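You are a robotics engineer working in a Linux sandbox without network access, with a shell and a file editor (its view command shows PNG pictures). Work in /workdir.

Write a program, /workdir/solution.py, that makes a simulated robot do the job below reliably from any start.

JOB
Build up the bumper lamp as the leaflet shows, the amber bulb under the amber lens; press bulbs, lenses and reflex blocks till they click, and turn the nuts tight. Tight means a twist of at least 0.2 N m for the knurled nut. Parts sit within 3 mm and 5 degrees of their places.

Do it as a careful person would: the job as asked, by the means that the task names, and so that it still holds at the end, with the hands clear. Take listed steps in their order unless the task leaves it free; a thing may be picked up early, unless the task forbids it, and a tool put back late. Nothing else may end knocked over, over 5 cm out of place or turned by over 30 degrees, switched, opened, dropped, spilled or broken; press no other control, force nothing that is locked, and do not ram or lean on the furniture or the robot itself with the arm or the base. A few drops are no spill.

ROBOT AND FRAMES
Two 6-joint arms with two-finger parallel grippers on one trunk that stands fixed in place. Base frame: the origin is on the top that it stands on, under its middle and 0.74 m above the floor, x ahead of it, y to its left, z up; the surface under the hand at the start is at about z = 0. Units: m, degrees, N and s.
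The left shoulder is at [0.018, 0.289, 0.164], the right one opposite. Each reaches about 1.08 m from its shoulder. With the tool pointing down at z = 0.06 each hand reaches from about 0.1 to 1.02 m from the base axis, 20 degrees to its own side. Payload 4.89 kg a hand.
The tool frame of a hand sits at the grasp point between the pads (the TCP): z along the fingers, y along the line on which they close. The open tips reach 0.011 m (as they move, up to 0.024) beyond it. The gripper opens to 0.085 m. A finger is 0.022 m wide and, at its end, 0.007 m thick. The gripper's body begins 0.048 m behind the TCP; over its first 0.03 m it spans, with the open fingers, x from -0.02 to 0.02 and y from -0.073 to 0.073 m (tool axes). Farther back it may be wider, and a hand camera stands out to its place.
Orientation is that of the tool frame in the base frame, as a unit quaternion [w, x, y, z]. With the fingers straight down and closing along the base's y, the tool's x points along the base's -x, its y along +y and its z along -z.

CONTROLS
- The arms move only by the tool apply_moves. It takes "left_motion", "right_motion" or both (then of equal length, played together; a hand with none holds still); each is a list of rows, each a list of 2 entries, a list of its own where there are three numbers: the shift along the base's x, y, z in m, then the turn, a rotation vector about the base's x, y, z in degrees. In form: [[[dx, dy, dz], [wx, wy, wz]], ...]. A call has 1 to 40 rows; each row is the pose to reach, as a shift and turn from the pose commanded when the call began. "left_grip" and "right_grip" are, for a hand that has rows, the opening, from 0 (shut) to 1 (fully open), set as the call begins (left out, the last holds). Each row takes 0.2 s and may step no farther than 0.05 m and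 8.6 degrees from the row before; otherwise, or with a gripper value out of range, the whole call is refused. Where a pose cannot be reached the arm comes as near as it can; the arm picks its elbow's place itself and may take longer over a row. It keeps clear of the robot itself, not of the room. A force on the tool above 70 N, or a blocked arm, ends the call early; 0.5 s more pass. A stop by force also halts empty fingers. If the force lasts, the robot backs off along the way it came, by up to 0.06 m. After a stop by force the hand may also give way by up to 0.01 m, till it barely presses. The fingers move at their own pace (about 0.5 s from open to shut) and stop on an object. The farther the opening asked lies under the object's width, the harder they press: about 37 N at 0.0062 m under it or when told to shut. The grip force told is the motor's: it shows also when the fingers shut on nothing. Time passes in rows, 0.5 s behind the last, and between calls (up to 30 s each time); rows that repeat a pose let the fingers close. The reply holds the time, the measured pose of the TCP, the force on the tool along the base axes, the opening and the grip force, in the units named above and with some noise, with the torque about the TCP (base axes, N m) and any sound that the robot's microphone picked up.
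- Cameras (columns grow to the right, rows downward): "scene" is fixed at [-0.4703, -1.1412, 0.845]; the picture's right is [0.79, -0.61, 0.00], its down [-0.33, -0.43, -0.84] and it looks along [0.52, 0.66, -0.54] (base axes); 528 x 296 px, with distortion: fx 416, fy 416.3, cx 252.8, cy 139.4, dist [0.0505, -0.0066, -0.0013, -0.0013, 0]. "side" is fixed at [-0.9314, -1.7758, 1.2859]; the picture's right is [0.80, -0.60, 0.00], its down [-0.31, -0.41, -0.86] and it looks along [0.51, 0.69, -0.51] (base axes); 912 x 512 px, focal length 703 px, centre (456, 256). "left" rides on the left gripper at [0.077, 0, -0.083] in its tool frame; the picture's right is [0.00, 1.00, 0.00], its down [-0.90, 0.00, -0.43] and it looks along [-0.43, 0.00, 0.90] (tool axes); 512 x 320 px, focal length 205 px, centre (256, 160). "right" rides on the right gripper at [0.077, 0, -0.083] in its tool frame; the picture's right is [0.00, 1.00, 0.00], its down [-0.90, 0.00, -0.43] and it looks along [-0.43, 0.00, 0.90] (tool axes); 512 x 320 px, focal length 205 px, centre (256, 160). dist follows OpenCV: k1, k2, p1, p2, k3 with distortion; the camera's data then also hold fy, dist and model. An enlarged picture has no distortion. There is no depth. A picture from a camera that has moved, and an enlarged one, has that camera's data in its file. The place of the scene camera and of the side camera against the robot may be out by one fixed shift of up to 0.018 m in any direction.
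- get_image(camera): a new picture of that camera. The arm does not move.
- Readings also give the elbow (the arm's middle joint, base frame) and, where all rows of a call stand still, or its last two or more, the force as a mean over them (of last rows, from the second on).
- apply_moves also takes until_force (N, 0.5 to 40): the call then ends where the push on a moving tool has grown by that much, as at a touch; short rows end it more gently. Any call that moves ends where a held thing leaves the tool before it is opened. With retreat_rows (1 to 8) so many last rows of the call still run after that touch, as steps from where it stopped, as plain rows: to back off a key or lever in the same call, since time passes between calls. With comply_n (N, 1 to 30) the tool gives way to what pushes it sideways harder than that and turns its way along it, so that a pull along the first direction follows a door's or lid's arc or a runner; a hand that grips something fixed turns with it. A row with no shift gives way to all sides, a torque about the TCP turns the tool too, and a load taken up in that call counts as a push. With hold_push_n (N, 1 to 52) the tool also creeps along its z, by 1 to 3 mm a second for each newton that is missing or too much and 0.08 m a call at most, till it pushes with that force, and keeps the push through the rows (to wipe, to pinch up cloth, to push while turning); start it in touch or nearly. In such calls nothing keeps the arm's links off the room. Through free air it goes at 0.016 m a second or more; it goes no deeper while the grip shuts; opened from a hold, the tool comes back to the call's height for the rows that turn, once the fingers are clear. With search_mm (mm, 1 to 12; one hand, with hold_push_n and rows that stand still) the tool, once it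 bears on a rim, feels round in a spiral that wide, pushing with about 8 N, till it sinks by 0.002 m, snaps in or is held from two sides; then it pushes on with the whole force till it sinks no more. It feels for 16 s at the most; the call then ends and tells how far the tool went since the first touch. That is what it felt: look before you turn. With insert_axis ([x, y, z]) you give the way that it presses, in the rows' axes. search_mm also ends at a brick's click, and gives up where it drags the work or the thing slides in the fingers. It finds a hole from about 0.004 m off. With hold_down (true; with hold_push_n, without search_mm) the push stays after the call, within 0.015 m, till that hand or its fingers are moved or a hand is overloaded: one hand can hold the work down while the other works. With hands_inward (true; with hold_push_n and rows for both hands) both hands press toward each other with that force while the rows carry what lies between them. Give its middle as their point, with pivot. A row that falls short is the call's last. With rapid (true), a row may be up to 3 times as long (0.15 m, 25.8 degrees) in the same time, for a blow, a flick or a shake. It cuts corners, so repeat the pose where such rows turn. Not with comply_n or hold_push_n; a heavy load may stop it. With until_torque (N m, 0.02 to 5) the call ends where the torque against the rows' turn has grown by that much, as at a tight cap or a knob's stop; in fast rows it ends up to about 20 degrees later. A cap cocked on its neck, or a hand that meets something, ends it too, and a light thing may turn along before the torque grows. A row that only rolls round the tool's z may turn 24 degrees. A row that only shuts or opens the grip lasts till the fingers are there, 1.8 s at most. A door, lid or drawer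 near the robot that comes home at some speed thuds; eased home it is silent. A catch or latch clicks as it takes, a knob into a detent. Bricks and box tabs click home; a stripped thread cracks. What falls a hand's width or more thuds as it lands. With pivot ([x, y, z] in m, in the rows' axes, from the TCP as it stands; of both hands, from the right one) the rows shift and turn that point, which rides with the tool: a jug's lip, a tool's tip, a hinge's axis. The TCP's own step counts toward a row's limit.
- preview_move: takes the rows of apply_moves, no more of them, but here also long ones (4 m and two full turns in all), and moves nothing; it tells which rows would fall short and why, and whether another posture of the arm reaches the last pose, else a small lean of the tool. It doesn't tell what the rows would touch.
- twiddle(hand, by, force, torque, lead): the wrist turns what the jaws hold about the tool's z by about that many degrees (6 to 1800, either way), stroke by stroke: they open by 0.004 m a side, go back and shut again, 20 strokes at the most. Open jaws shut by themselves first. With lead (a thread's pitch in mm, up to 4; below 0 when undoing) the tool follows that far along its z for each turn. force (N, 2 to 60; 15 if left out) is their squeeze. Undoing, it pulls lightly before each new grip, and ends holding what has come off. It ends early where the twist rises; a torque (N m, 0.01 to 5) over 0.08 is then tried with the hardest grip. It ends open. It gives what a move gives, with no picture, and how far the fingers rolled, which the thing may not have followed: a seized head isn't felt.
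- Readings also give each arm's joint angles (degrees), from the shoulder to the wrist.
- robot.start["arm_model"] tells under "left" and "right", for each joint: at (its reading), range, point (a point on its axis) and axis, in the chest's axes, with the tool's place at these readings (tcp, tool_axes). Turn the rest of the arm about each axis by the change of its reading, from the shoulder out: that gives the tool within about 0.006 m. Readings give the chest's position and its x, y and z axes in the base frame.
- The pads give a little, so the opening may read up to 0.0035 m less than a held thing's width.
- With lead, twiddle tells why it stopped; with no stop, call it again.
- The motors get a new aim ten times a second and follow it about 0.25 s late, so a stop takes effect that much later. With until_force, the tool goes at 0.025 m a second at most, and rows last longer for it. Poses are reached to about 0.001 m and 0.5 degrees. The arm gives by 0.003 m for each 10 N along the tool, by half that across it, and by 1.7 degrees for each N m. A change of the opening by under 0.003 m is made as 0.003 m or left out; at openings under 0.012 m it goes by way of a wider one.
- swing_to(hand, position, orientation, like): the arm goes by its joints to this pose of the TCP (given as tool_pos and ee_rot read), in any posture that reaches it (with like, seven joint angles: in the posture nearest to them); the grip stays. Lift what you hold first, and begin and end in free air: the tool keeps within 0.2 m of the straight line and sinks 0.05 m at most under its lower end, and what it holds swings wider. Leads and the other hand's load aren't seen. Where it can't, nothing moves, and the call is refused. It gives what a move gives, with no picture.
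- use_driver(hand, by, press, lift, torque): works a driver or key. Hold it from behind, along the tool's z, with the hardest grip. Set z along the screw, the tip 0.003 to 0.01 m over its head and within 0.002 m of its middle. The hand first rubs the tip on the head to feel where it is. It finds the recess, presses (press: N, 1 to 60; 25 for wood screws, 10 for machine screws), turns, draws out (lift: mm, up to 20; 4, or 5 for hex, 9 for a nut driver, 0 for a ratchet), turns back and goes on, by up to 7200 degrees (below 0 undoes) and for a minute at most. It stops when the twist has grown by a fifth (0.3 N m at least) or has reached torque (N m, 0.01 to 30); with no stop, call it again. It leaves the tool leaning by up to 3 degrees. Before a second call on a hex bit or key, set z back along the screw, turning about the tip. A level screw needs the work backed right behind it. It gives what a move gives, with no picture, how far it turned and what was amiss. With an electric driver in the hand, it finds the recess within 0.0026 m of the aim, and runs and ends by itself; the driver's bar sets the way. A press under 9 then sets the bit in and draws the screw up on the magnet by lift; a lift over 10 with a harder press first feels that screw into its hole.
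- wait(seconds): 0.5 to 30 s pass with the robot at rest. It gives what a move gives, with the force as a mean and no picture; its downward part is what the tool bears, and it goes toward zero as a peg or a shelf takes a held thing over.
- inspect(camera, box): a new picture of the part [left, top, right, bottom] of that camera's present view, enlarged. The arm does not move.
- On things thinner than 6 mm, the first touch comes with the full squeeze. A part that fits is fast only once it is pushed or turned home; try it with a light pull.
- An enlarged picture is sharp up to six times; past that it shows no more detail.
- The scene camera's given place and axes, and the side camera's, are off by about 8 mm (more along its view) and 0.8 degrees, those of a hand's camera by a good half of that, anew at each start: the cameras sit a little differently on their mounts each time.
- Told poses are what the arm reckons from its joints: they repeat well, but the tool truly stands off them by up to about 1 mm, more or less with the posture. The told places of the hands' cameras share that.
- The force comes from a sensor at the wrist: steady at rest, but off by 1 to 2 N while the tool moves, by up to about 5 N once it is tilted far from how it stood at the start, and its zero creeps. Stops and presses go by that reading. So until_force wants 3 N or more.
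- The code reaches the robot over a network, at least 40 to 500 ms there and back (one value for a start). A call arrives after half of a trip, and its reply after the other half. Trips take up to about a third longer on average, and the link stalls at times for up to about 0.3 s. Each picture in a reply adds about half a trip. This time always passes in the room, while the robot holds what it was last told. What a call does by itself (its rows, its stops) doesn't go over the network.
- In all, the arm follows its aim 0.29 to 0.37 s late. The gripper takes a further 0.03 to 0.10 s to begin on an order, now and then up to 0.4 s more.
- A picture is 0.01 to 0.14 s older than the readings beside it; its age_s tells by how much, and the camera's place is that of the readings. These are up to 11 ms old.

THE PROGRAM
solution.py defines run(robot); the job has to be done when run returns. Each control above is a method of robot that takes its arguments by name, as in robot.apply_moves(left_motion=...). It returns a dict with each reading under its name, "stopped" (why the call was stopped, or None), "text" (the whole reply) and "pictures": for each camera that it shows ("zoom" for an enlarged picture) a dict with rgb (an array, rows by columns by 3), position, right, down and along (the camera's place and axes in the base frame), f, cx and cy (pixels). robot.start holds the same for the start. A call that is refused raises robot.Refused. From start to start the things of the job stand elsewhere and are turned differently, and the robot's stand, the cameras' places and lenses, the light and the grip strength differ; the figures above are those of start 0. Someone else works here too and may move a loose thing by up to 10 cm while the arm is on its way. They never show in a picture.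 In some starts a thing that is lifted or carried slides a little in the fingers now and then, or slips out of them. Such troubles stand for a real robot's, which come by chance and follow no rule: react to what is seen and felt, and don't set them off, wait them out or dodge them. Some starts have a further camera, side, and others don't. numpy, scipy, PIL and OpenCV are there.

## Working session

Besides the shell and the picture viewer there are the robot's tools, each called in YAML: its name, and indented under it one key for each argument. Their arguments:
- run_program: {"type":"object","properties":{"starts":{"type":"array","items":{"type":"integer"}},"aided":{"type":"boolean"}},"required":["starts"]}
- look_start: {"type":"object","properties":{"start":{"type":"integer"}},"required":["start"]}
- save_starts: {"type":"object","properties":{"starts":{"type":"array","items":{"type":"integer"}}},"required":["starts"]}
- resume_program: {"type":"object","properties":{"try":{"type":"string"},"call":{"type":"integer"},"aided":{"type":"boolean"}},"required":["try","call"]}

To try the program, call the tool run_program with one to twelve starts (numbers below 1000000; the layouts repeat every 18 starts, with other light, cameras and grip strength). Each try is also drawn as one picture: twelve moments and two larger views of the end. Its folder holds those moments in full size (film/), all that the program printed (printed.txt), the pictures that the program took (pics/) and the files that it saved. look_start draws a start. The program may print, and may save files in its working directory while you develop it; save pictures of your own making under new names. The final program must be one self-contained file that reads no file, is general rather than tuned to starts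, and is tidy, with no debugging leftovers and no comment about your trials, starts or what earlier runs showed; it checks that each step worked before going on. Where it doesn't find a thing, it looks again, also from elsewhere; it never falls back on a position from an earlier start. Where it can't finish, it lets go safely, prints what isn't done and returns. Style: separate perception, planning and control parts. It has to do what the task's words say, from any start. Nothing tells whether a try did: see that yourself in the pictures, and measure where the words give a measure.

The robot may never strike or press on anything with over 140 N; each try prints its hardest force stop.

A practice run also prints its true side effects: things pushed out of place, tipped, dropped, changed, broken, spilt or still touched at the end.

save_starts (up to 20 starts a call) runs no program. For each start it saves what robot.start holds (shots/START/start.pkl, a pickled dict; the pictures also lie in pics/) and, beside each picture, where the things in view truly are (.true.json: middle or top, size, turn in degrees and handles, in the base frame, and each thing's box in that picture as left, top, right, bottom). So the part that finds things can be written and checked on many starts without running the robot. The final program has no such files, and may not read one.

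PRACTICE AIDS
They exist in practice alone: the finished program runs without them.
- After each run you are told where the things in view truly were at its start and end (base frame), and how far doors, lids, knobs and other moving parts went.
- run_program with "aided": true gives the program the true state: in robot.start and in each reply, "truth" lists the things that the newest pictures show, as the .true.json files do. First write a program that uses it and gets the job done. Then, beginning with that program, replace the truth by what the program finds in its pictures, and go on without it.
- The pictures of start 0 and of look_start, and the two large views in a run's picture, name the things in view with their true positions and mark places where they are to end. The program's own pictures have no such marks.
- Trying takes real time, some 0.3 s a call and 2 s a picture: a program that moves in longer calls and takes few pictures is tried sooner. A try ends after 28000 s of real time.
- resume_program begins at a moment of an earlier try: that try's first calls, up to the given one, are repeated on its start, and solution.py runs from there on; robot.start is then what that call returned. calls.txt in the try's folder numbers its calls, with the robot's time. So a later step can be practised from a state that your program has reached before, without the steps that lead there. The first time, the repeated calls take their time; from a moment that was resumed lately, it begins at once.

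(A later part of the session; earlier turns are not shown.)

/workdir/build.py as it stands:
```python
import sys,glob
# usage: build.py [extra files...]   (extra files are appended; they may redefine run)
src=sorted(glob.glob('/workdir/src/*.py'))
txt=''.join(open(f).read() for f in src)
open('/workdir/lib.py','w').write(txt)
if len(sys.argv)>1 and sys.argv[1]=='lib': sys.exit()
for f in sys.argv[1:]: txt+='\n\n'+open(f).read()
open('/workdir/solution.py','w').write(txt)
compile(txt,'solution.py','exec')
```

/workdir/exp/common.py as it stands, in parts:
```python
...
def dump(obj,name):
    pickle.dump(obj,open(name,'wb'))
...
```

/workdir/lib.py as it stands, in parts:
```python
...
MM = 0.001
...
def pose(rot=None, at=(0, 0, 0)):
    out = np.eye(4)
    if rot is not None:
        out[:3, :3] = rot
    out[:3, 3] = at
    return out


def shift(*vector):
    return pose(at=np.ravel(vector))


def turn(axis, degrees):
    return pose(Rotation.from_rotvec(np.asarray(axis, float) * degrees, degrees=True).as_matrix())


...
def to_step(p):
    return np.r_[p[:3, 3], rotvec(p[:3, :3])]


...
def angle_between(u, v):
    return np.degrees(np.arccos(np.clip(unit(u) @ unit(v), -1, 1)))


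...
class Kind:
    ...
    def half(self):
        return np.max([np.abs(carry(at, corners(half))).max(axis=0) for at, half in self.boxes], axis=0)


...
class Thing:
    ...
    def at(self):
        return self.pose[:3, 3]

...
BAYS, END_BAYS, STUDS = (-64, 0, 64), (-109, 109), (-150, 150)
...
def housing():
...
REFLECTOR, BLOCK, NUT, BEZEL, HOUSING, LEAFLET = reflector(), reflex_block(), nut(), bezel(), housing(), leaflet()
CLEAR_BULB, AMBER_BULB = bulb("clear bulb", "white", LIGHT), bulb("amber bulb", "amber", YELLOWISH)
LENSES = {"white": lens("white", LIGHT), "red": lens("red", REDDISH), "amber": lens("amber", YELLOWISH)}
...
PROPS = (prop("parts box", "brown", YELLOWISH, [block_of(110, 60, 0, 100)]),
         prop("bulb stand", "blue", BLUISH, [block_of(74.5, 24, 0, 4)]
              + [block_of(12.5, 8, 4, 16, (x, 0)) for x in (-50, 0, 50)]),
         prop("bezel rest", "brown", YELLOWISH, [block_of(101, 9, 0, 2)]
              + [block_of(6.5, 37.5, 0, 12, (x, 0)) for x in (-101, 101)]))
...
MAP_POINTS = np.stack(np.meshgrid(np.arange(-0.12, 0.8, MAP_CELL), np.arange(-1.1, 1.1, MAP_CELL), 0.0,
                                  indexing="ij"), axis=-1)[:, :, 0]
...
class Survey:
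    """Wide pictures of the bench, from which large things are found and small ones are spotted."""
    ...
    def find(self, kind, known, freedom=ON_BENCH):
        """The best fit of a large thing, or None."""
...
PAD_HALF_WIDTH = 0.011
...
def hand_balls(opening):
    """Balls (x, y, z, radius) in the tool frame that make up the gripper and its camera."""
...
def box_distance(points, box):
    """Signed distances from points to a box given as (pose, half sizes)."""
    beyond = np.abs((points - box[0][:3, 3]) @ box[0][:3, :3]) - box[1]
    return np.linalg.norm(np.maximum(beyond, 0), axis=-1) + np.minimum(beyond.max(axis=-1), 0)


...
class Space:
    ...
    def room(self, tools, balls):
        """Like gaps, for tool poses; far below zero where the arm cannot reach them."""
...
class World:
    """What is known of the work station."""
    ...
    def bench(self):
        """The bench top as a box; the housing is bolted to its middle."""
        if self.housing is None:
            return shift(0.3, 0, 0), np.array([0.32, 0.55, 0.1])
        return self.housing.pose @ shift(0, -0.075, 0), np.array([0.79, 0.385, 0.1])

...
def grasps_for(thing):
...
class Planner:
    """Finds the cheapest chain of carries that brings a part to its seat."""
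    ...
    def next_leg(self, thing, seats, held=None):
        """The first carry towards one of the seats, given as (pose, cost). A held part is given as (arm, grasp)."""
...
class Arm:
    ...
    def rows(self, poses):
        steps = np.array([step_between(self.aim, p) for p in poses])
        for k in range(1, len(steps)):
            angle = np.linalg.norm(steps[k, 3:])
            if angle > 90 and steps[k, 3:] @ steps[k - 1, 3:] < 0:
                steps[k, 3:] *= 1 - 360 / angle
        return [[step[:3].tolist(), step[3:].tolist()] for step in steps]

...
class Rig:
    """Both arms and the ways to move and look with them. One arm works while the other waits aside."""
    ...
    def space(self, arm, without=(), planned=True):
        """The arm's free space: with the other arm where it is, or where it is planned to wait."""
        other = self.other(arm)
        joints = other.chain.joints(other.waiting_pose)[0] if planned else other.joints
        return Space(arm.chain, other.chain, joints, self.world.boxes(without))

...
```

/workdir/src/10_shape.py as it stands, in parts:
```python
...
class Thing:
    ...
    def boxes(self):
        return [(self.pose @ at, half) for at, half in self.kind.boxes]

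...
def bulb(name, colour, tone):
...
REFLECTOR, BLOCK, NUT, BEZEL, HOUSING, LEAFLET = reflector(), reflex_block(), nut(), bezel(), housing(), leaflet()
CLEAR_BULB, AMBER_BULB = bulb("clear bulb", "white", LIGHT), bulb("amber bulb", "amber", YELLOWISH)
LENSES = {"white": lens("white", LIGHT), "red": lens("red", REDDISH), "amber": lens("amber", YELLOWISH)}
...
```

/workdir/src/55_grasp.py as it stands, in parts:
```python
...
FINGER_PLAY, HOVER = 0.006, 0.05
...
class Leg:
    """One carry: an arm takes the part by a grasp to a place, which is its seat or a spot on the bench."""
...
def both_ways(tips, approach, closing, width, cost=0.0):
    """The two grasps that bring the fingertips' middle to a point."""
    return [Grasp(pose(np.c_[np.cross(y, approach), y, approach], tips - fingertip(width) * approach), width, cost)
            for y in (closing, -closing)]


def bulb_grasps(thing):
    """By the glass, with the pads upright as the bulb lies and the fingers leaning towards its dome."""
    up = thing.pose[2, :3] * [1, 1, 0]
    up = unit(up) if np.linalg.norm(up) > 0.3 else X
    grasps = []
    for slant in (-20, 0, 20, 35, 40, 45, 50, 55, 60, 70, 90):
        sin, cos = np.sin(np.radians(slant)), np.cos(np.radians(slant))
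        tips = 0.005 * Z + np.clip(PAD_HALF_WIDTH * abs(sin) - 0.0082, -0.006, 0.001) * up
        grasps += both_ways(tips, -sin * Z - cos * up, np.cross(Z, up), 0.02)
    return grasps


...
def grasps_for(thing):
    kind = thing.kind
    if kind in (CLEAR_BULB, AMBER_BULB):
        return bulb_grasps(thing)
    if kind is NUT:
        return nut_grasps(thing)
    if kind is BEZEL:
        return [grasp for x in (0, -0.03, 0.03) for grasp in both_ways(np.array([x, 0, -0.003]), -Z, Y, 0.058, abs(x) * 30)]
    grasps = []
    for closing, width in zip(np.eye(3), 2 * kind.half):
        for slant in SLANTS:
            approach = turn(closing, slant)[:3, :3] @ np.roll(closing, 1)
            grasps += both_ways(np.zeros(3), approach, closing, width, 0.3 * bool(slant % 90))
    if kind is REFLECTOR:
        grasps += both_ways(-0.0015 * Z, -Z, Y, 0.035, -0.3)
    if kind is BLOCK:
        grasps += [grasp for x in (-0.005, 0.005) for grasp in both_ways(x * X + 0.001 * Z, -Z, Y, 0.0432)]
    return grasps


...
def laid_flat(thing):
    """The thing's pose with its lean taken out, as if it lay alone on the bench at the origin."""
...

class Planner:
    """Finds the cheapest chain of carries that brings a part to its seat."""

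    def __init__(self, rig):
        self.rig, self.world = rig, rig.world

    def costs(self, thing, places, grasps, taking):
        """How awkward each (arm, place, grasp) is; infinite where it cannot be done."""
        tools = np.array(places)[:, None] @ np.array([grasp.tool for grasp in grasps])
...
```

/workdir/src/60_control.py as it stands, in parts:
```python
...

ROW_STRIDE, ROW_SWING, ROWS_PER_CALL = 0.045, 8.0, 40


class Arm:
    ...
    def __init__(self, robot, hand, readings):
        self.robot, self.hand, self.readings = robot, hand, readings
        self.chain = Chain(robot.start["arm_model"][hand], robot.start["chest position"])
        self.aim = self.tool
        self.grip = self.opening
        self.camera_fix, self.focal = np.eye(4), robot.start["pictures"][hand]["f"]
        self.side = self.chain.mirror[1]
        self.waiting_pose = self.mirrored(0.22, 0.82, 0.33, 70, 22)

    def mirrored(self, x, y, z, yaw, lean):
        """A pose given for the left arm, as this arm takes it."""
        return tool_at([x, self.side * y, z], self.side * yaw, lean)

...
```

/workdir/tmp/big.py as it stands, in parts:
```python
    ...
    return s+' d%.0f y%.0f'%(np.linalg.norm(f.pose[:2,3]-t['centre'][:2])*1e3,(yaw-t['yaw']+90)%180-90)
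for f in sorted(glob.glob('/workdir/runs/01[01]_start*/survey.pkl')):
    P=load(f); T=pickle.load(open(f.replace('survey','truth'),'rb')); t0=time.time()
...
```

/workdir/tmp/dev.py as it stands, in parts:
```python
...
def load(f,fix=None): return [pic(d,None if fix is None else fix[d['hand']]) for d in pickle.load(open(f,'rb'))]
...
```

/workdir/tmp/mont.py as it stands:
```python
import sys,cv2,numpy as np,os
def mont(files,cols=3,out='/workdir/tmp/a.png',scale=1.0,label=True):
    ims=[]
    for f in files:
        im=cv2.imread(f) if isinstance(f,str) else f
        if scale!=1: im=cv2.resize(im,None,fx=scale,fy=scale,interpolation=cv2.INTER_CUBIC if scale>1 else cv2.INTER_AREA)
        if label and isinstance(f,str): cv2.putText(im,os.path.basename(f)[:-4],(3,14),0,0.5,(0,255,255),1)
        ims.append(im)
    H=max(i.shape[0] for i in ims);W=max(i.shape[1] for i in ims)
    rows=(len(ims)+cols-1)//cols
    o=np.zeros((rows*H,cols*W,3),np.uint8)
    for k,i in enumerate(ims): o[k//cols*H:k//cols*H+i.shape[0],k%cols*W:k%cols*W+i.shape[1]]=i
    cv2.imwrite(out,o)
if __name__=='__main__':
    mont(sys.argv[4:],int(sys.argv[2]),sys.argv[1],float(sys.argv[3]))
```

```bash
cd /workdir/tmp && cat > mkworlds.py <<'E'
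from dev import *
W={}
for f in sorted(glob.glob('/workdir/runs/01[01]_start*/survey.pkl')):
    P=load(f); T=pickle.load(open(f.replace('survey','truth'),'rb'))
    S=Survey(P,(shift(0.3,0,0),np.array([.32,.55,.1])))
    h=S.find(HOUSING,[]).pose
    s=int(f.split('start')[1].split('/')[0])
    W[s]=(shift(round(h[0,3]*20)/20,round(h[1,3]*20)/20,0)@turn(Z,90),T)
    print(s,to_step(W[s][0]))
pickle.dump(W,open('worlds.pkl','wb'))
E
python3 mkworlds.py
cat > plantest.py <<'E'
from dev import *
W=pickle.load(open('worlds.pkl','rb'))
N={'chrome reflector':REFLECTOR,'clear bulb':CLEAR_BULB,'amber bulb':AMBER_BULB,'knurled nut':NUT,'red reflex block':BLOCK,'red lamp lens':LENSES['red'],'amber lamp lens':LENSES['amber'],'white lamp lens':LENSES['white'],'lamp bezel':BEZEL,'leaflet':LEAFLET,**{k.name:k for k in PROPS}}
class R: pass
def make(s,seed=0):
    rng=np.random.default_rng(seed+s*10)
    h,T=W[s]; w=World(); w.unexplored=[]; w.housing=Thing(HOUSING,h); w.things=[w.housing]
    for t in T:
        k=N.get(t['name'])
        if k is None: continue
        c=np.array(t['centre']); 
        if k in(CLEAR_BULB,AMBER_BULB): at=shift(c[0],c[1],0)@turn(Z,rng.uniform(0,360))@k.rests[rng.integers(2)]
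        elif k in LENSES.values(): at=shift(c[0],c[1],0)@turn(Z,t['yaw']+180*(seed%2))@k.rests[1]
        elif k is LEAFLET or k in PROPS: at=shift(c[0],c[1],0)@turn(Z,t['yaw'])
        elif k is BEZEL: at=shift(c)@turn(Z,t['yaw'])@turn(X,t['tilt'])
        else: at=shift(c[0],c[1],0)@turn(Z,t['yaw'])@k.rests[0]
        w.things.append(Thing(k,at))
    r=R(); r.start=pickle.load(open('/workdir/shots/%d/start.pkl'%(s%18),'rb'))
    return Rig(r,w)
def seats(w,k,x):
    z={REFLECTOR:25+10.25,BLOCK:38,NUT:41.7+8+13,BEZEL:36}.get(k,25+k.half[2]/MM)
    out=[]
    for yaw in (range(0,360,30) if k is NUT else (0,180)):
        for short in ((1.5,3.5,5.5) if 'bulb' in k.name else (0,)):
            out.append((w.housing.pose@shift(x*MM,0,(z+short)*MM)@turn(Z,yaw),short*0.3))
    return out
if __name__=='__main__':
  for s in ([int(a) for a in sys.argv[2:]] or W):
    rig=make(s,int(sys.argv[1])); w=rig.world; pl=Planner(rig); t0=time.time(); line=[]
    jobs=[(REFLECTOR,x) for x in BAYS]+[(CLEAR_BULB,0),(CLEAR_BULB,-64),(AMBER_BULB,64)]+[(LENSES[c],x) for c,x in zip(('white','red','amber'),BAYS)]+[(BLOCK,x) for x in END_BAYS]+[(BEZEL,0)]+[(NUT,x) for x in STUDS]
    for k,x in jobs:
        t=[t for t in w.things if t.kind is k and not t.fitted][0]; txt=k.name[:7]+':'
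        for n in range(4):
            try: leg=pl.next_leg(t,seats(w,k,x))
            except Trouble: txt+='FAIL(%.2f,%.2f)'%tuple(t.at[:2]); t.pose=seats(w,k,x)[0][0]; break
            l1=angle_between((t.pose@leg.grasp.tool)[:3,2],-Z); l2=angle_between((leg.place@leg.grasp.tool)[:3,2],-Z)
            txt+='%s%.0f/%.0f(%.0f)'%(leg.arm.hand[0].upper(),l1,l2,leg.cost)
            t.pose=leg.place
            if leg.final: t.pose=seats(w,k,x)[0][0]; break
        t.fitted=True; line.append(txt)
    print(s,'%.0fs'%(time.time()-t0),' '.join(line),flush=True)
E
python3 plantest.py 0
```

```text
2 [ 0.25  0.25  0.    0.    0.   90.  ]
10 [ 0.25 -0.15  0.    0.    0.   90.  ]
11 [ 0.2 -0.1  0.   0.   0.  90. ]
15 [ 0.25 -0.25  0.    0.    0.   90.  ]
16 [ 0.25  0.05  0.    0.    0.   90.  ]
31 [ 0.25 -0.1   0.    0.    0.   90.  ]
4 [ 0.25  0.15  0.    0.    0.   90.  ]
50 [ 0.25 -0.05  0.    0.    0.   90.  ]
6 [ 0.25  0.15  0.    0.    0.   90.  ]
7 [ 0.25 -0.05  0.    0.    0.   90.  ]
8 [ 0.2 -0.1  0.   0.   0.  90. ]
9 [ 0.25 -0.25  0.    0.    0.   90.  ]
2 31s reflect:L20/20(10)L0/0(0) reflect:L0/0(0) reflect:L0/0(5) clear b:L55/35(4) clear b:L50/40(5) amber b:L55/35(4) white l:R0/0(22)L50/40(12)L0/0(1) red len:R45/45(12)L0/0(1) amber l:R40/50(13)L0/0(2) reflex :L0/0(1) reflex :FAIL(0.10,0.05) bezel:L0/0(1) nut:L0/0(1) nut:FAIL(0.26,-0.30)
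10 17s reflect:L45/45(13)L0/0(1) reflect:R0/0(1) reflect:L0/0(1) clear b:R60/30(13) clear b:L0/0(14)R55/35(5) amber b:L40/50(5) white l:R45/45(12)R0/0(0) red len:R35/55(14)R0/0(1) amber l:R20/20(21)R45/45(12)R0/0(1) reflex :R35/35(12)R0/0(1) reflex :R0/0(1) bezel:R13/0(2) nut:R0/0(1) nut:R20/20(11)R0/0(1)
11 15s reflect:R0/0(1) reflect:L20/20(11)L0/0(1) reflect:L0/0(0) clear b:R50/40(5) clear b:R55/35(5) amber b:L55/35(4) white l:R45/45(12)R0/0(0) red len:R0/0(20)R45/45(11)R0/0(0) amber l:R40/40(23)R45/45(12)R0/0(1) reflex :R20/20(11)R0/0(1) reflex :L0/0(2) bezel:R0/0(1) nut:R0/0(1) nut:R20/20(11)R0/0(1)
15 27s reflect:R20/20(15)R0/0(5) reflect:L0/0(3) reflect:R0/0(1) clear b:L55/35(5) clear b:L0/0(14)R55/35(5) amber b:L0/0(14)R55/35(5) white l:R0/0(21)R45/45(13)R0/0(1) red len:R20/20(23)R50/40(12)R0/0(0) amber l:R0/0(21)R50/40(12)R0/0(1) reflex :FAIL(0.39,-0.54) reflex :R0/0(1) bezel:R0/0(2) nut:FAIL(0.30,-0.66) nut:R20/20(11)R0/0(1)
16 17s reflect:L20/20(10)L0/0(0) reflect:L0/0(0) reflect:R0/0(1) clear b:R40/50(6) clear b:L35/55(6) amber b:L45/45(8) white l:L40/50(13)R0/0(1) red len:L45/45(13)R0/0(1) amber l:R45/45(12)R0/0(1) reflex :L0/0(2) reflex :L0/0(1) bezel:L0/0(1) nut:R20/20(12)R0/0(1) nut:L0/0(1)
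31 13s reflect:L0/0(1) reflect:L35/35(12)L0/0(1) reflect:R0/0(4) clear b:L35/55(6) clear b:L20/20(21)L55/35(5) amber b:L0/0(14)L55/35(5) white l:R45/45(12)R0/0(1) red len:R35/35(22)R45/45(12)R0/0(1) amber l:R45/45(12)R0/0(1) reflex :R0/0(1) reflex :R0/0(1) bezel:R10/0(1) nut:R0/0(1) nut:R0/0(1)
4 13s reflect:L0/0(0) reflect:L20/20(10)L0/0(0) reflect:L35/35(11)L0/0(0) clear b:FAIL(0.10,0.54) clear b:L0/0(14)L55/35(4) amber b:L50/40(5) white l:R50/40(12)R0/0(1) red len:R45/45(12)R0/0(1) amber l:R45/45(12)R0/0(1) reflex :R0/0(1) reflex :L0/0(2) bezel:L9/0(1) nut:R0/0(1) nut:L0/0(2)
50 21s reflect:L20/20(11)L0/0(1) reflect:L20/20(10)L0/0(1) reflect:L0/0(0) clear b:L0/0(14)L55/35(5) clear b:R40/50(6) amber b:R50/40(5) white l:R20/20(21)R45/45(12)R0/0(1) red len:R0/0(20)R45/45(12)R0/0(1) amber l:R35/35(22)R45/45(12)R0/0(1) reflex :R20/20(11)R0/0(1) reflex :L35/35(14)R0/0(1) bezel:FAIL(0.32,-0.11) nut:R20/20(11)R0/0(1) nut:R0/0(1)
6 15s reflect:L20/20(10)L0/0(0) reflect:L45/45(12)L0/0(0) reflect:L0/0(0) clear b:L40/50(5) clear b:L0/0(14)L55/35(4) amber b:FAIL(0.21,0.37) white l:R40/50(12)R0/0(1) red len:R0/0(21)R50/40(12)R0/0(1) amber l:R45/45(12)R0/0(1) reflex :L20/20(12)L0/0(1) reflex :L0/0(1) bezel:L2/0(1) nut:R0/0(1) nut:L0/0(1)
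7 18s reflect:L0/0(1) reflect:R0/0(1) reflect:R0/0(1) clear b:L0/0(14)L55/35(5) clear b:L0/0(15)L55/35(5) amber b:L0/0(14)L55/35(4) white l:L0/0(22)R50/40(12)R0/0(1) red len:R35/55(13)R0/0(1) amber l:R50/40(12)R0/0(1) reflex :R20/20(11)R0/0(1) reflex :R0/0(1) bezel:R11/0(3) nut:R0/0(1) nut:R20/20(12)R0/0(1)
8 17s reflect:R0/0(1) reflect:L0/0(1) reflect:L0/0(1) clear b:FAIL(0.09,-0.02) clear b:FAIL(0.16,0.34) amber b:L55/35(5) white l:R35/55(13)R0/0(0) red len:R45/45(12)R0/0(1) amber l:R20/20(21)R45/45(12)R0/0(1) reflex :FAIL(0.15,-0.36) reflex :R35/35(12)R0/0(1) bezel:R0/0(1) nut:L0/0(3) nut:R20/20(13)R0/0(1)
9 17s reflect:R0/0(5) reflect:R0/0(0) reflect:R0/0(1) clear b:R55/35(5) clear b:R40/50(10) amber b:R35/55(7) white l:R50/40(13)R0/0(1) red len:R50/40(12)R0/0(0) amber l:R20/20(21)R45/45(11)R0/0(0) reflex :FAIL(0.16,-0.57) reflex :R0/0(1) bezel:R0/0(1) nut:FAIL(0.49,-0.56) nut:R0/0(1)
```

```bash
cd /workdir/tmp && cat > pt2.py <<'E'
from plantest import *
import warnings
def why(s,k,xy):
    rig=make(s,0); w=rig.world; pl=Planner(rig)
    t=min([t for t in w.things if t.kind is k],key=lambda t:np.linalg.norm(t.at[:2]-xy))
    G=grasps_for(t); tools=t.pose@np.array([g.tool for g in G]); m=(tools[:,2,2]<-.47)&(abs(tools[:,2,1])<.3)
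    print(s,k.name,t.at,m.sum())
    for arm in rig.arms:
        sp=rig.space(arm,[t]); rows=[]
        for g,tool in zip(np.array(G)[m],tools[m]):
            b=hand_balls(g.width+.012); b[b[:,3]>.005,3]+=.003
            th,ro=sp.room([shift(0,0,.003)@tool,shift(0,0,.05)@tool],b)
            rows.append((angle_between(tool[:3,2],-Z),th.min()*1e3,ro.min()*1e3))
        rows.sort(key=lambda r:-min(r[1],r[2])); print('  ',arm.hand,np.array(rows[:7]).round(1).tolist())
    return rig
rig=why(2,NUT,[.26,-.3]); print(rig.arms[0].chain.low,rig.arms[0].chain.high,rig.arms[0].chain.base)
why(2,BLOCK,[.1,.05]);why(15,BLOCK,[.39,-.54]);why(15,NUT,[.3,-.66]);why(4,CLEAR_BULB,[.1,.54]);why(6,AMBER_BULB,[.21,.37]);why(8,BLOCK,[.15,-.36]);why(8,CLEAR_BULB,[.09,-.02]);why(8,CLEAR_BULB,[.16,.34]);why(50,BEZEL,[0,0]);why(9,BLOCK,[.16,-.57])
E
python3 pt2.py
```

```text
2 nut [ 0.26 -0.3   0.01] 120
   left [[40.0, 8.3, 18.1], [40.0, 8.3, 46.0], [40.0, 8.3, 45.6], [40.0, 8.3, 18.1], [40.0, 8.3, 31.4], [40.0, 8.3, 14.6], [45.0, 7.9, 9.4]]
   right [[20.0, 8.8, 43.1], [20.0, 8.8, 59.9], [20.0, 8.8, 59.3], [20.0, 8.8, 67.6], [20.0, 8.8, 34.8], [20.0, 8.8, 36.7], [20.0, 8.8, 14.9]]
[-170.  -95.    2.  -66. -170. -175.] [170. 112. 164. 273. 170. 175.] [0.06 0.42 0.16]
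2 reflex block [0.1  0.05 0.01] 56
   left [[20.0, 15.0, 13.6], [20.0, 15.0, 12.7], [55.0, 8.7, -0.4], [50.0, 7.5, -0.6], [50.0, 9.4, -0.6], [45.0, 10.1, -0.8], [45.0, 10.1, -0.8]]
   right [[20.0, 15.0, 12.7], [35.0, 12.6, 15.5], [40.0, 11.8, 16.2], [45.0, 11.0, 16.9], [50.0, 10.2, 17.7], [55.0, 3.0, 15.0], [55.0, 8.7, -0.4]]
15 reflex block [ 0.39 -0.54  0.01] 56
   left [[35.0, 12.6, 41.8], [35.0, 12.6, 41.8], [40.0, 2.6, 41.2], [40.0, 2.6, 41.2], [45.0, -13.7, 41.3], [45.0, -13.7, 41.3], [50.0, -30.6, 41.1]]
   right [[0.0, 18.9, 75.5], [0.0, 18.9, 75.5], [0.0, 18.9, 75.5], [0.0, 18.9, 75.5], [0.0, 17.9, 75.5], [0.0, 17.9, 75.5], [0.0, 16.7, 75.5]]
15 nut [ 0.3  -0.66  0.01] 120
   left [[0.0, -1000.0, -1000.0], [0.0, -1000.0, -1000.0], [20.0, -1000.0, -1000.0], [20.0, -1000.0, -1000.0], [40.0, -1000.0, -1000.0], [40.0, -1000.0, -1000.0], [45.0, -1000.0, -1000.0]]
   right [[20.0, 8.8, 34.4], [20.0, 8.8, 54.9], [20.0, 8.8, 49.5], [20.0, 8.8, 51.7], [20.0, 8.8, 42.9], [20.0, 8.8, 42.9], [20.0, 8.8, 74.0]]
4 clear bulb [0.1  0.54 0.01] 18
   left [[60.0, -20.6, -21.4], [60.0, 1.5, -25.7], [20.0, -1000.0, -1000.0], [20.0, -1000.0, -1000.0], [0.0, -1000.0, -1000.0], [0.0, -1000.0, -1000.0], [20.0, -1000.0, -1000.0]]
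   right [[60.0, -20.6, -54.8], [60.0, 1.5, -54.8], [55.0, -7.7, -64.6], [55.0, 6.4, -64.6], [50.0, 4.8, -71.3], [50.0, 6.5, -71.3], [20.0, -1000.0, -1000.0]]
6 amber bulb [0.21 0.37 0.01] 18
   left [[20.0, -1000.0, -1000.0], [20.0, -1000.0, -1000.0], [0.0, -1000.0, -1000.0], [0.0, -1000.0, -1000.0], [20.0, -1000.0, -1000.0], [20.0, -1000.0, -1000.0], [35.0, -1000.0, -1000.0]]
   right [[20.0, 6.3, -70.6], [0.0, 7.6, -93.2], [0.0, 7.6, -93.5], [20.0, 6.3, -98.2], [20.0, 6.3, -109.7], [20.0, 6.3, -109.7], [35.0, -1000.0, -1000.0]]
8 reflex block [ 0.15 -0.36  0.01] 56
   left [[55.0, -5.0, -13.6], [50.0, -4.8, -14.2], [45.0, -0.6, -14.7], [40.0, 8.0, -15.3], [55.0, -17.7, -13.6], [50.0, 10.2, -17.8], [35.0, 12.6, -19.9]]
   right [[50.0, 1.0, -5.9], [55.0, -6.8, -5.2], [40.0, -4.9, -7.2], [35.0, 5.8, -7.9], [50.0, -10.3, -5.9], [45.0, -10.7, -6.6], [45.0, 9.8, -10.9]]
8 clear bulb [ 0.09 -0.02  0.01] 18
   left [[55.0, -3.4, -6.1], [50.0, 6.5, -6.5], [45.0, 6.6, -6.8], [45.0, -6.8, -6.8], [40.0, 1.1, -7.0], [40.0, 6.6, -7.0], [35.0, 6.6, -7.1]]
   right [[55.0, -3.4, -6.1], [50.0, 6.5, -6.5], [45.0, 6.6, -6.8], [45.0, -6.8, -6.8], [40.0, 1.1, -7.0], [40.0, 6.6, -7.0], [35.0, 6.6, -7.1]]
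8 clear bulb [0.16 0.34 0.01] 18
   left [[20.0, -1000.0, -1000.0], [20.0, -1000.0, -1000.0], [0.0, -1000.0, -1000.0], [0.0, -1000.0, -1000.0], [20.0, -1000.0, -1000.0], [20.0, -1000.0, -1000.0], [35.0, -1000.0, -1000.0]]
   right [[50.0, 6.5, -30.6], [50.0, 4.8, -30.6], [45.0, 6.6, -31.2], [45.0, 6.6, -31.2], [55.0, -7.7, -31.2], [55.0, 6.4, -31.2], [40.0, 6.6, -33.9]]
50 bezel [ 0.32 -0.11  0.02] 6
   left [[2.0, 3.4, 77.4], [2.0, 3.4, 74.6], [2.0, 1.3, 77.3], [2.0, 1.3, 73.9], [2.0, -0.8, 77.3], [2.0, -0.8, 73.2]]
   right [[2.0, 3.4, 72.6], [2.0, 3.4, 76.4], [2.0, 1.3, 71.4], [2.0, 1.3, 76.5], [2.0, -0.8, 70.7], [2.0, -0.8, 76.6]]
9 reflex block [ 0.16 -0.57  0.01] 56
   left [[35.0, 12.6, -77.7], [40.0, 11.8, -93.9], [45.0, 11.0, -110.2], [50.0, 6.2, -111.9], [55.0, -8.0, -114.6], [55.0, -1000.0, -1000.0], [55.0, -1000.0, -1000.0]]
   right [[20.0, 11.9, 32.5], [35.0, 11.6, 8.2], [35.0, 5.1, 36.4], [35.0, 5.1, 61.4], [40.0, 2.9, 50.3], [35.0, 2.4, 22.7], [45.0, 0.9, 62.9]]
```

```bash
cd /workdir && cat exp/selfcol.py; cat runs/009_start1/printed.txt | cut -c1-260 | head -70
```

```text
def run(robot):
    import pickle,re
    rd=dict(robot.start); A={h:Arm(robot,h,rd) for h in HANDS}
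    L,R=A['left'],A['right']
    L.go(tool_at([0.4,0.6,0.35])); R.go(tool_at([0.42,-0.35,0.35]))
    rng=np.random.default_rng(1); out=[]
    sp=Space(R.chain,L.chain,L.joints,[]); balls=hand_balls(0.085)
    n=0
    while len(out)<220:
        kind=rng.choice(['own','own','other','mast'])
        c={'own':[0.06,-0.42],'other':[0.06,0.42],'mast':[0,0]}[kind]
        a=np.radians(rng.uniform(*{'own':(-110,110),'other':(-110,20),'mast':(-100,60)}[kind]))
        d=np.array([np.cos(a),np.sin(a),0]); z=rng.uniform(0.03,0.15)
        yaw=rng.uniform(-180,180); lean=rng.choice([0,0,rng.uniform(-45,45)])
        poses=[tool_at(np.r_[c,z]+d*r,yaw,lean) for r in np.linspace(0.34,0.06,36)]
        q=R.chain.joints(poses)
        if np.isnan(q[0,0]) or sp.gaps(q[0],balls)[1][0]<0.02: continue
        way=np.linspace(R.joints,q[0],5)[1:-1]
        if sp.gaps(np.linspace(R.joints,q[0],20),balls)[1].min()<0.02: continue
        ps=list(R.chain.tool(way))+poses
        try: t=robot.preview_move(right_motion=R.rows(ps))['text']
        except robot.Refused as e: print(e); continue
        out.append((kind,np.array(ps),t,L.joints))
    pickle.dump(out,open('selfcol.pkl','wb'))
skip housing 140 25
skip amber bulb 0 45
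skip clear bulb 0 45
skip clear bulb -140 40
skip clear bulb 0 45
skip clear bulb 70 45
skip reflector 0 0
skip reflector 0 45
skip reflector -140 40
skip reflector 140 40
skip stand 0 45
skip stand -70 45
skip lens 0 0
skip block -140 40
skip nut 70 45
skip nut -140 40
skip bezel 0 0
skip bezel 0 -25
skip bezel_end 0 0
```

```bash
cd /workdir/tmp && python3 - <<'E'
from dev import *
import os
fs=[f'/workdir/shots/{s}/pics/000_side.png' for s in range(18) if os.path.exists(f'/workdir/shots/{s}/pics/000_side.png')]
print(len(fs)); mont(fs[:9],3,scale=0.6)
E
```

```text
18
```

View /workdir/tmp/a.png

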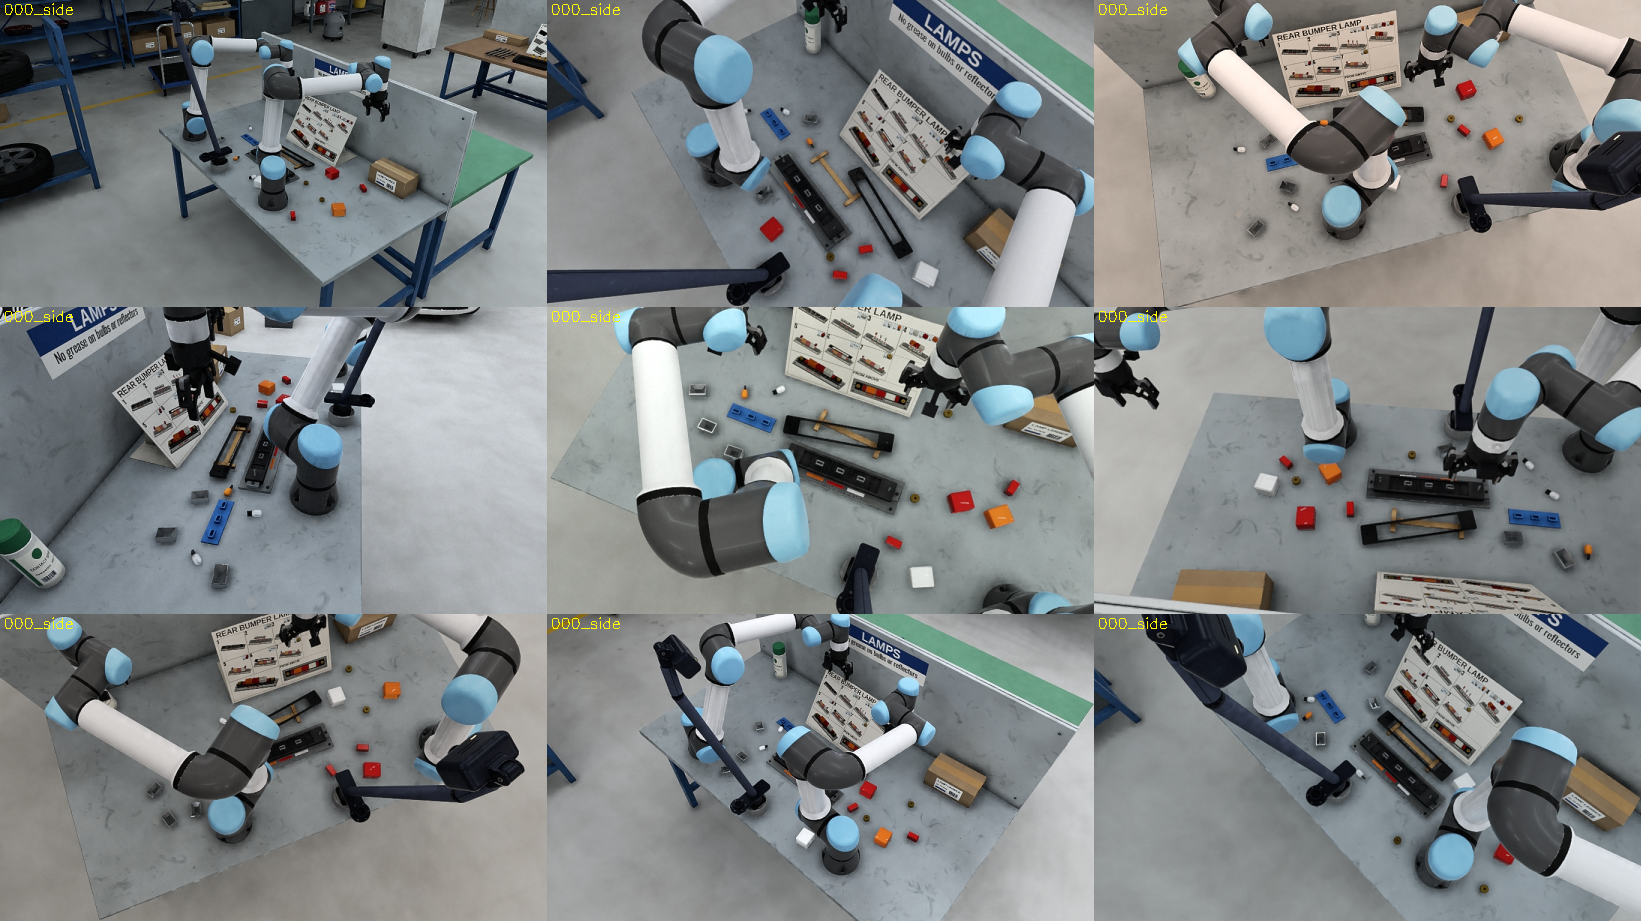

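```bash
cd /workdir && python3 - <<'E'
p='src/60_control.py'; s=open(p).read()
s=s.replace("self.waiting_pose = self.mirrored(0.22, 0.82, 0.33, 70, 22)","self.waiting_pose = self.chain.tool(WAITING_JOINTS)[0]")
s=s.replace("ROW_STRIDE, ROW_SWING, ROWS_PER_CALL = 0.045, 8.0, 40\n","ROW_STRIDE, ROW_SWING, ROWS_PER_CALL = 0.045, 8.0, 40\nWAITING_JOINTS = np.array([-150.0, -10, 108, 98, 90, 0])\n")
open(p,'w').write(s)
p='src/55_grasp.py'; s=open(p).read()
s=s.replace("""    for slant in (-20, 0, 20, 35, 40, 45, 50, 55, 60, 70, 90):
        sin, cos = np.sin(np.radians(slant)), np.cos(np.radians(slant))
        tips = 0.005 * Z + np.clip(PAD_HALF_WIDTH * abs(sin) - 0.0082, -0.006, 0.001) * up
        grasps += both_ways(tips, -sin * Z - cos * up, np.cross(Z, up), 0.02)
""","""    for slant in (-55, -45, -35, -20, 0, 20, 35, 40, 45, 50, 55, 60, 70, 90):
        sin, cos = np.sin(np.radians(slant)), np.cos(np.radians(slant))
        tips = np.clip(PAD_HALF_WIDTH * abs(sin) - 0.0082, -0.006, 0.001) * up
        grasps += both_ways(tips + (0.0075 - 0.003 * sin) * Z, -sin * Z - cos * up, np.cross(Z, up), 0.02)
        grasps += both_ways(tips, sin * np.cross(Z, up) - cos * up, Z, 0.042, 5)
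""")
open(p,'w').write(s)
E
python3 build.py lib; cd tmp; (python3 plantest.py 0 2 15 4 6 8 9 > p0.txt & python3 plantest.py 1 2 15 4 6 8 9 > p1.txt; wait); cat p0.txt p1.txt
```

```text
2 23s reflect:L20/20(10)L0/0(0) reflect:L0/0(0) reflect:L0/0(5) clear b:L55/35(4) clear b:L50/40(5) amber b:L55/35(4) white l:R0/0(22)L50/40(12)L0/0(1) red len:R45/45(12)L0/0(1) amber l:R40/50(13)R0/0(1) reflex :L0/0(1) reflex :L20/20(12)R0/0(2) bezel:L0/0(1) nut:L0/0(1) nut:L0/0(12)R0/0(2)
15 31s reflect:R20/20(11)L0/0(1) reflect:L0/0(1) reflect:R0/0(1) clear b:R50/40(5) clear b:R50/40(8) amber b:L0/0(14)R55/35(4) white l:R0/0(21)R45/45(13)R0/0(1) red len:R20/20(23)R50/40(12)R0/0(0) amber l:R0/0(21)R50/40(12)R0/0(1) reflex :R0/0(12)L0/0(3) reflex :R0/0(1) bezel:R0/0(2) nut:R0/0(13)L0/0(3) nut:R20/20(11)R0/0(1)
4 15s reflect:L0/0(0) reflect:L20/20(10)L0/0(0) reflect:L35/35(11)L0/0(0) clear b:L45/45(26)L55/35(4) clear b:L0/0(14)L55/35(4) amber b:L50/40(5) white l:R50/40(12)R0/0(1) red len:R45/45(12)R0/0(1) amber l:R45/45(12)R0/0(1) reflex :R0/0(1) reflex :L0/0(2) bezel:L9/0(1) nut:R0/0(1) nut:L0/0(2)
6 21s reflect:L20/20(10)L0/0(0) reflect:L45/45(12)L0/0(0) reflect:L0/0(0) clear b:L40/50(5) clear b:L0/0(14)L55/35(4) amber b:L35/35(16)L55/35(4) white l:R40/50(12)R0/0(1) red len:R0/0(21)R50/40(12)R0/0(1) amber l:R45/45(12)R0/0(1) reflex :L20/20(12)L0/0(1) reflex :L0/0(1) bezel:L2/0(1) nut:R0/0(1) nut:L0/0(1)
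8 24s reflect:R0/0(1) reflect:L0/0(1) reflect:L0/0(1) clear b:FAIL(0.09,-0.02) clear b:L35/35(26)L50/40(5) amber b:L55/35(4) white l:R35/55(13)R0/0(0) red len:R45/45(12)R0/0(1) amber l:R20/20(21)R45/45(12)R0/0(1) reflex :FAIL(0.15,-0.36) reflex :R35/35(12)R0/0(1) bezel:R0/0(1) nut:L0/0(3) nut:R20/20(13)R0/0(1)
9 19s reflect:L0/0(1) reflect:R0/0(0) reflect:R0/0(1) clear b:R55/35(5) clear b:R40/50(9) amber b:R35/55(6) white l:R50/40(13)R0/0(1) red len:R50/40(12)R0/0(0) amber l:R20/20(21)R45/45(11)R0/0(0) reflex :FAIL(0.16,-0.57) reflex :R0/0(1) bezel:R0/0(1) nut:R0/0(12)L0/0(3) nut:R0/0(1)
2 21s reflect:L20/20(10)L0/0(0) reflect:L0/0(0) reflect:L0/0(5) clear b:L35/35(15)L55/35(4) clear b:L40/50(5) amber b:R40/50(11) white l:L35/55(14)R0/0(1) red len:R35/55(13)L0/0(1) amber l:L45/45(13)R0/0(1) reflex :L0/0(1) reflex :L20/20(12)R0/0(2) bezel:L0/0(1) nut:L0/0(1) nut:L0/0(12)R0/0(2)
15 26s reflect:R20/20(11)L0/0(1) reflect:L0/0(1) reflect:R0/0(1) clear b:R40/50(6) clear b:R50/40(5) amber b:R45/45(5) white l:R45/45(13)R0/0(1) red len:R50/40(12)R0/0(0) amber l:R45/45(12)R0/0(1) reflex :R0/0(12)L0/0(3) reflex :R0/0(1) bezel:R0/0(2) nut:R0/0(13)L0/0(3) nut:R20/20(11)R0/0(1)
4 19s reflect:L0/0(0) reflect:L20/20(10)L0/0(0) reflect:L35/35(11)L0/0(0) clear b:L55/35(5) clear b:L35/55(6) amber b:L40/50(11) white l:L35/55(14)L0/0(1) red len:L35/55(15)R0/0(1) amber l:R0/0(21)R45/45(12)L0/0(1) reflex :R0/0(1) reflex :L0/0(2) bezel:L9/0(1) nut:R0/0(1) nut:L0/0(2)
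6 17s reflect:L20/20(10)L0/0(0) reflect:L45/45(12)L0/0(0) reflect:L0/0(0) clear b:L35/55(5) clear b:L35/55(5) amber b:L35/35(15)L55/35(4) white l:R45/45(12)R0/0(1) red len:L50/40(12)L0/0(0) amber l:L40/50(14)L0/0(1) reflex :L20/20(12)L0/0(1) reflex :L0/0(1) bezel:L2/0(1) nut:R0/0(1) nut:L0/0(1)
8 25s reflect:R0/0(1) reflect:L0/0(1) reflect:L0/0(1) clear b:R40/50(7) clear b:L40/40(26)R50/40(5) amber b:R35/35(17)L55/35(5) white l:R0/0(20)R45/45(12)R0/0(0) red len:R20/20(21)R45/45(12)R0/0(1) amber l:R45/45(12)R0/0(1) reflex :FAIL(0.15,-0.36) reflex :R35/35(12)R0/0(1) bezel:R0/0(1) nut:L0/0(3) nut:R20/20(13)R0/0(1)
9 23s reflect:L0/0(1) reflect:R0/0(0) reflect:R0/0(1) clear b:R55/35(5) clear b:L50/40(6) amber b:R55/35(5) white l:R40/50(13)R0/0(1) red len:R0/0(21)R50/40(12)R0/0(0) amber l:R55/35(12)R0/0(0) reflex :FAIL(0.16,-0.57) reflex :R0/0(1) bezel:R0/0(1) nut:R0/0(12)L0/0(3) nut:R0/0(1)
```

```bash
cd /workdir && ls runs/*/selfcol.pkl; cat tmp/sc.py; python3 - <<'E'
import pickle,glob,collections,re
o=pickle.load(open(glob.glob('/workdir/runs/*/selfcol.pkl')[0],'rb'))
for x in o[:4]: print(x[0],x[2][:900]); print()
E
```

```text
runs/007_start0/selfcol.pkl
import sys,pickle,re; sys.path.insert(0,'/workdir')
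from lib import *
import collections
np.set_printoptions(precision=0,suppress=True,linewidth=200)
d=pickle.load(open(f'/workdir/shots/0/start.pkl','rb'))
R,L=[Chain(d['arm_model'][h],d['chest position']) for h in('right','left')]
out=pickle.load(open('/workdir/runs/007_start0/selfcol.pkl','rb'))
res=collections.defaultdict(list)
for kind,ps,t,lj in out:
    sp=Space(R,L,lj,[])
    m=re.search(r'\(row (\d+): ([^;]*);',t)
    k=int(m.group(1))-1 if m else len(ps)-1
    why=m.group(2) if m else 'ok'
    q=R.joints(ps[k-1],0)
    g=sp.gaps(q,hand_balls(0.085))[1][0] if not np.isnan(q[0,0]) else np.nan
    res[kind,why].append(g*1e3)
for k,v in sorted(res.items()): print(k,np.sort(v))
mast right hand would fall short: row 37, 38, 39 (row 37: the arm would meet the robot's body; short by 0.006 m and 0.0 degrees; no clear posture reaches the last pose from here)

own right hand would fall short: row 19, 20, 21, 22, 23, 24, 25, 26, 27, 28, 29, 30, 31, 32, 33, 34, 35, 36, 37, 38, 39 (row 19: the arm would meet the robot's body; short by 0.007 m and 0.0 degrees; no clear posture reaches the last pose from here)

own right hand would fall short: row 7, 8, 9, 10, 11, 12, 13, 14, 15, 16, 17, 18, 19, 20, 21, 22, 23, 24, 25, 26, 27, 28, 29, 30, 31, 32, 33, 34, 35, 36, 37, 38, 39 (row 7: the arm would meet the robot's body; short by 0.005 m and 0.0 degrees; no clear posture reaches the last pose from here)

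own right hand would fall short: row 8, 9, 10, 11, 12, 13, 14, 15, 16, 17, 18, 19, 20, 21, 22, 23, 24, 25, 26, 27, 28, 29, 30, 31, 32, 33, 34, 35, 36, 37, 38, 39 (row 8: the arm would meet the robot's body; short by 0.003 m and 0.0 degrees; no clear posture reaches the last pose from here)
```

```bash
cd /workdir/tmp && python3 sc.py
```

```text
(np.str_('mast'), 'joint 6 at its end (1 is at the shoulder)') [nan nan nan nan]
(np.str_('mast'), 'ok') [-43. -31. -15. -12. -11.  -8.  -8.  -7.  -3.  -3.  -3.  12.]
(np.str_('mast'), "the arm would meet the robot's body") [-46. -45. -45. -44. -41. -39. -38. -37. -24. -22. -22. -22. -21. -21. -21. -21. -21. -21. -20. -20. -19. -19. -19. -19. -18. -18. -17. -16. -16. -16. -15. -15.  -4.]
(np.str_('other'), 'the arm would meet the other arm') [-28. -27. -26. -26. -24. -24. -24. -23. -23. -23. -22. -19. -19. -19. -18. -18. -18. -17. -16. -16. -15. -15. -14. -14. -14. -13. -12. -12. -12. -10.  -9.  -8.  -8.  -7.  -6.  -2.   1.   4.]
(np.str_('own'), 'joint 6 at its end (1 is at the shoulder)') [78. nan nan nan nan nan nan nan nan]
(np.str_('own'), "the arm would meet the robot's body") [-27. -24. -21. -21. -17. -17. -17. -16. -16. -16. -15. -15. -14. -14. -14. -13. -13. -13. -12. -11. -11. -11. -10. -10. -10.  -9.  -9.  -9.  -9.  -9.  -9.  -9.  -9.  -8.  -8.  -8.  -8.  -8.  -7.
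  -7.  -7.  -7.  -7.  -7.  -7.  -6.  -6.  -6.  -6.  -5.  -5.  -5.  -5.  -5.  -4.  -4.  -4.  -4.  -4.  -4.  -4.  -3.  -3.  -3.  -3.  -3.  -3.  -3.  -3.  -3.  -3.  -3.  -3.  -2.  -2.  -2.  -2.  -2.
  -2.  -2.  -1.  -1.  -1.  -0.  -0.   0.   0.   0.   0.   0.   1.   1.   1.   1.   1.   1.   1.   2.   2.   2.   2.   2.   2.   2.   2.   2.   2.   2.   3.   3.   3.   3.   3.   3.   3.   3.   3.
   4.   4.   4.   4.   5.   5.   6.]
```

```bash
cd /workdir && python3 - <<'E'
p='src/55_grasp.py'; s=open(p).read()
a=s.index("class Planner:")
s=s[:a]+'''def low_camera(tools):
    """The cost of taking a part with the camera on the hand's low side, from where it judges poorly."""
    return 3 * np.clip(-tools[..., 2, 0], 0, 1)


class Planner:
    """Finds the cheapest chains of carries that bring a part to its seat."""

    EXTRA_CARRY, DEAR_CARRY = 8.0, 14.0

    def __init__(self, rig):
        self.rig, self.world = rig, rig.world

    def costs(self, thing, places, grasps, least=0.004):
        """How awkward each (arm, place, grasp) is; infinite where it cannot be done."""
        tools = np.array(places)[:, None] @ [grasp.tool for grasp in grasps]
        widths = np.array([grasp.width for grasp in grasps])
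        lean = np.degrees(np.arccos(np.clip(-tools[..., 2, 2], -1, 1)))
        usable = (lean < 62) & (np.abs(tools[..., 2, 1]) < 0.3)
        costs = np.tile(np.where(usable, (lean / 45) ** 2 + [grasp.cost for grasp in grasps], np.inf), (2, 1, 1))
        for arm, table in zip(self.rig.arms, costs):
            space = self.rig.space(arm, [thing])
            for width, height in itertools.product(np.unique(widths), (0.003, HOVER)):
                balls = hand_balls(width + 2 * FINGER_PLAY)
                balls[balls[:, 3] > 0.005, 3] += 0.003
                chosen = np.isfinite(table) & (widths == width)
                things, robot = space.room(shift(height * Z) @ tools[chosen], balls)
                table[chosen] += np.where((things > 0) & (robot > least),
                                          20 * np.exp(-things / 0.002) + 4 * np.exp(-robot / 0.005), np.inf)
            table += 1.5 * np.linalg.norm(tools[..., :2, 3] - arm.chain.base[:2], axis=-1) ** 2
        return costs

    def spots(self, thing, count):
        """Roomy places on the bench: towards the housing, between the arms, and beside the part."""
        grid = MAP_POINTS[::5, ::5].reshape(-1, 3) + 0.005 * Z
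        grid = grid[box_distance(grid, self.world.bench()) < -0.06]
        room = np.min([box_distance(grid, box) for box in self.world.boxes([thing])], axis=0)
        room -= np.hypot(*thing.kind.half[:2])
        feet = np.min([np.linalg.norm(grid[:, :2] - arm.chain.base[:2], axis=1) for arm in self.rig.arms], axis=0)
        feet = np.minimum(feet, np.linalg.norm(grid[:, :2], axis=1) + 0.1)
        merit = np.where(room > 0.015, 8 * np.minimum(room, 0.07) + 3 * np.minimum(feet, 0.3), -np.inf)
        housing, between = self.world.housing.at, np.array([0.3, 0, 0])
        spots = []
        for anchor in ((thing.at + housing) / 2, between, thing.at, between, housing)[:count]:
            if np.isfinite(merit.max()):
                spots.append(grid[np.argmax(merit - 1.5 * np.linalg.norm(grid - anchor, axis=1))] * [1, 1, 0])
                merit[np.linalg.norm(grid - spots[-1], axis=1) < 0.1] = -np.inf
        return spots

    def stops(self, thing, count):
        """Poses in which the part can be left on the bench."""
        kind, rests = thing.kind, [laid_flat(thing)]
        if kind not in BULBS and rests[0][2, 2] < 0.9:
            rests.append(shift(kind.half[2] * Z))
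            if rests[0][2, 2] < -0.9:
                rests += [rest @ turn(Z, flip) for rest in kind.rests[1:3] for flip in (0, 180)]
        return [shift(spot) @ turn(Z, yaw) @ rest
                for spot in self.spots(thing, count) for rest in rests for yaw in range(0, 360, 30)]

    def legs(self, thing, seats, held=None):
        """First carries towards the seats, given as (pose, cost), the best first. held is (arm, grasp)."""
        grasps = grasps_for(thing) + ([held[1]] if held else [])
        tools = np.array([grasp.tool for grasp in grasps])
        places, extra = map(list, zip(*seats))
        seating = self.costs(thing, places, grasps) + np.array(extra)[:, None]
        seating[..., [not (grasp.from_top or thing.kind in BULBS) for grasp in grasps]] = np.inf
        if held:
            first = np.full((2, 1, len(grasps)), np.inf)
            first[self.rig.arms.index(held[0]), 0, -1] = 0
        else:
            first = self.costs(thing, [thing.pose], grasps, -0.025) + low_camera(thing.pose @ tools)
        onward = seating
        for count, enough in ((2, self.DEAR_CARRY), (5, np.inf)):
            if (first + onward).min() < enough or not (stops := self.stops(thing, count)):
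                break
            there = self.costs(thing, stops, grasps)
            taking = there + low_camera(np.array(stops)[:, None] @ tools)
            leaving = there + np.linalg.norm(np.array(stops)[:, :3, 3] - thing.at, axis=1)[:, None] + self.EXTRA_CARRY
            places, onward = places[:len(seats)] + stops, seating
            for _ in range(3):
                rest = (taking + onward.min(axis=1, keepdims=True)).min(axis=(0, 2))
                onward = np.concatenate([seating, leaving + rest[:, None]], axis=1)
        best, totals = onward.argmin(axis=1), (first + onward).min(axis=1)
        legs = [Leg(self.rig.arms[a], grasps[g], places[best[a, g]], best[a, g] < len(seats), totals[a, g])
                for a, g in zip(*np.nonzero(np.isfinite(totals)))]
        return sorted(legs, key=lambda leg: leg.cost)
'''
s=s.replace("in (CLEAR_BULB, AMBER_BULB)","in BULBS")
open(p,'w').write(s)
p='src/10_shape.py'; s=open(p).read()
s=s.replace("CLEAR_BULB, AMBER_BULB = bulb(","BULBS = CLEAR_BULB, AMBER_BULB = bulb(")
open(p,'w').write(s)
p='tmp/plantest.py'; s=open(p).read()
s=s.replace("try: leg=pl.next_leg(t,seats(w,k,x))\n            except Trouble","try: leg=pl.legs(t,seats(w,k,x))[0]\n            except IndexError")
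open(p,'w').write(s)
E
python3 build.py lib; cd tmp; (python3 plantest.py 0 > p0.txt & python3 plantest.py 1 > p1.txt; wait); cat p0.txt p1.txt | python3 -c "
import sys,re
for l in sys.stdin:
    items=re.findall(r'([a-z][a-z ]{2,6}):(\S+)',l)
    print(l.split()[:2],'legs',len(re.findall(r'[LR]\d+/',l)),[a+':'+b for a,b in items if 'FAIL' in b or max(int(c) for c in re.findall(r'\((\d+)\)',b))>23])"
```

```text
['2', '25s'] legs 22 []
['10', '18s'] legs 21 []
['11', '19s'] legs 21 []
['15', '25s'] legs 25 []
['16', '13s'] legs 17 []
['31', '15s'] legs 20 []
['4', '18s'] legs 20 ['clear b:L45/45(27)L50/40(5)']
['50', '20s'] legs 21 ['amber l:R35/35(24)L40/50(12)L0/0(1)', 'bezel:FAIL(0.32,-0.11)']
['6', '18s'] legs 23 []
['7', '16s'] legs 19 []
['8', '23s'] legs 22 ['clear b:L35/35(27)L50/40(5)']
['9', '19s'] legs 20 []
['2', '25s'] legs 23 []
['10', '13s'] legs 19 []
['11', '16s'] legs 19 []
['15', '18s'] legs 21 []
['16', '11s'] legs 17 []
['31', '19s'] legs 21 []
['4', '16s'] legs 20 []
['50', '14s'] legs 18 ['bezel:FAIL(0.32,-0.11)']
['6', '18s'] legs 21 []
['7', '17s'] legs 18 []
['8', '25s'] legs 24 ['clear b:L35/35(27)R50/40(5)']
['9', '19s'] legs 20 []
```

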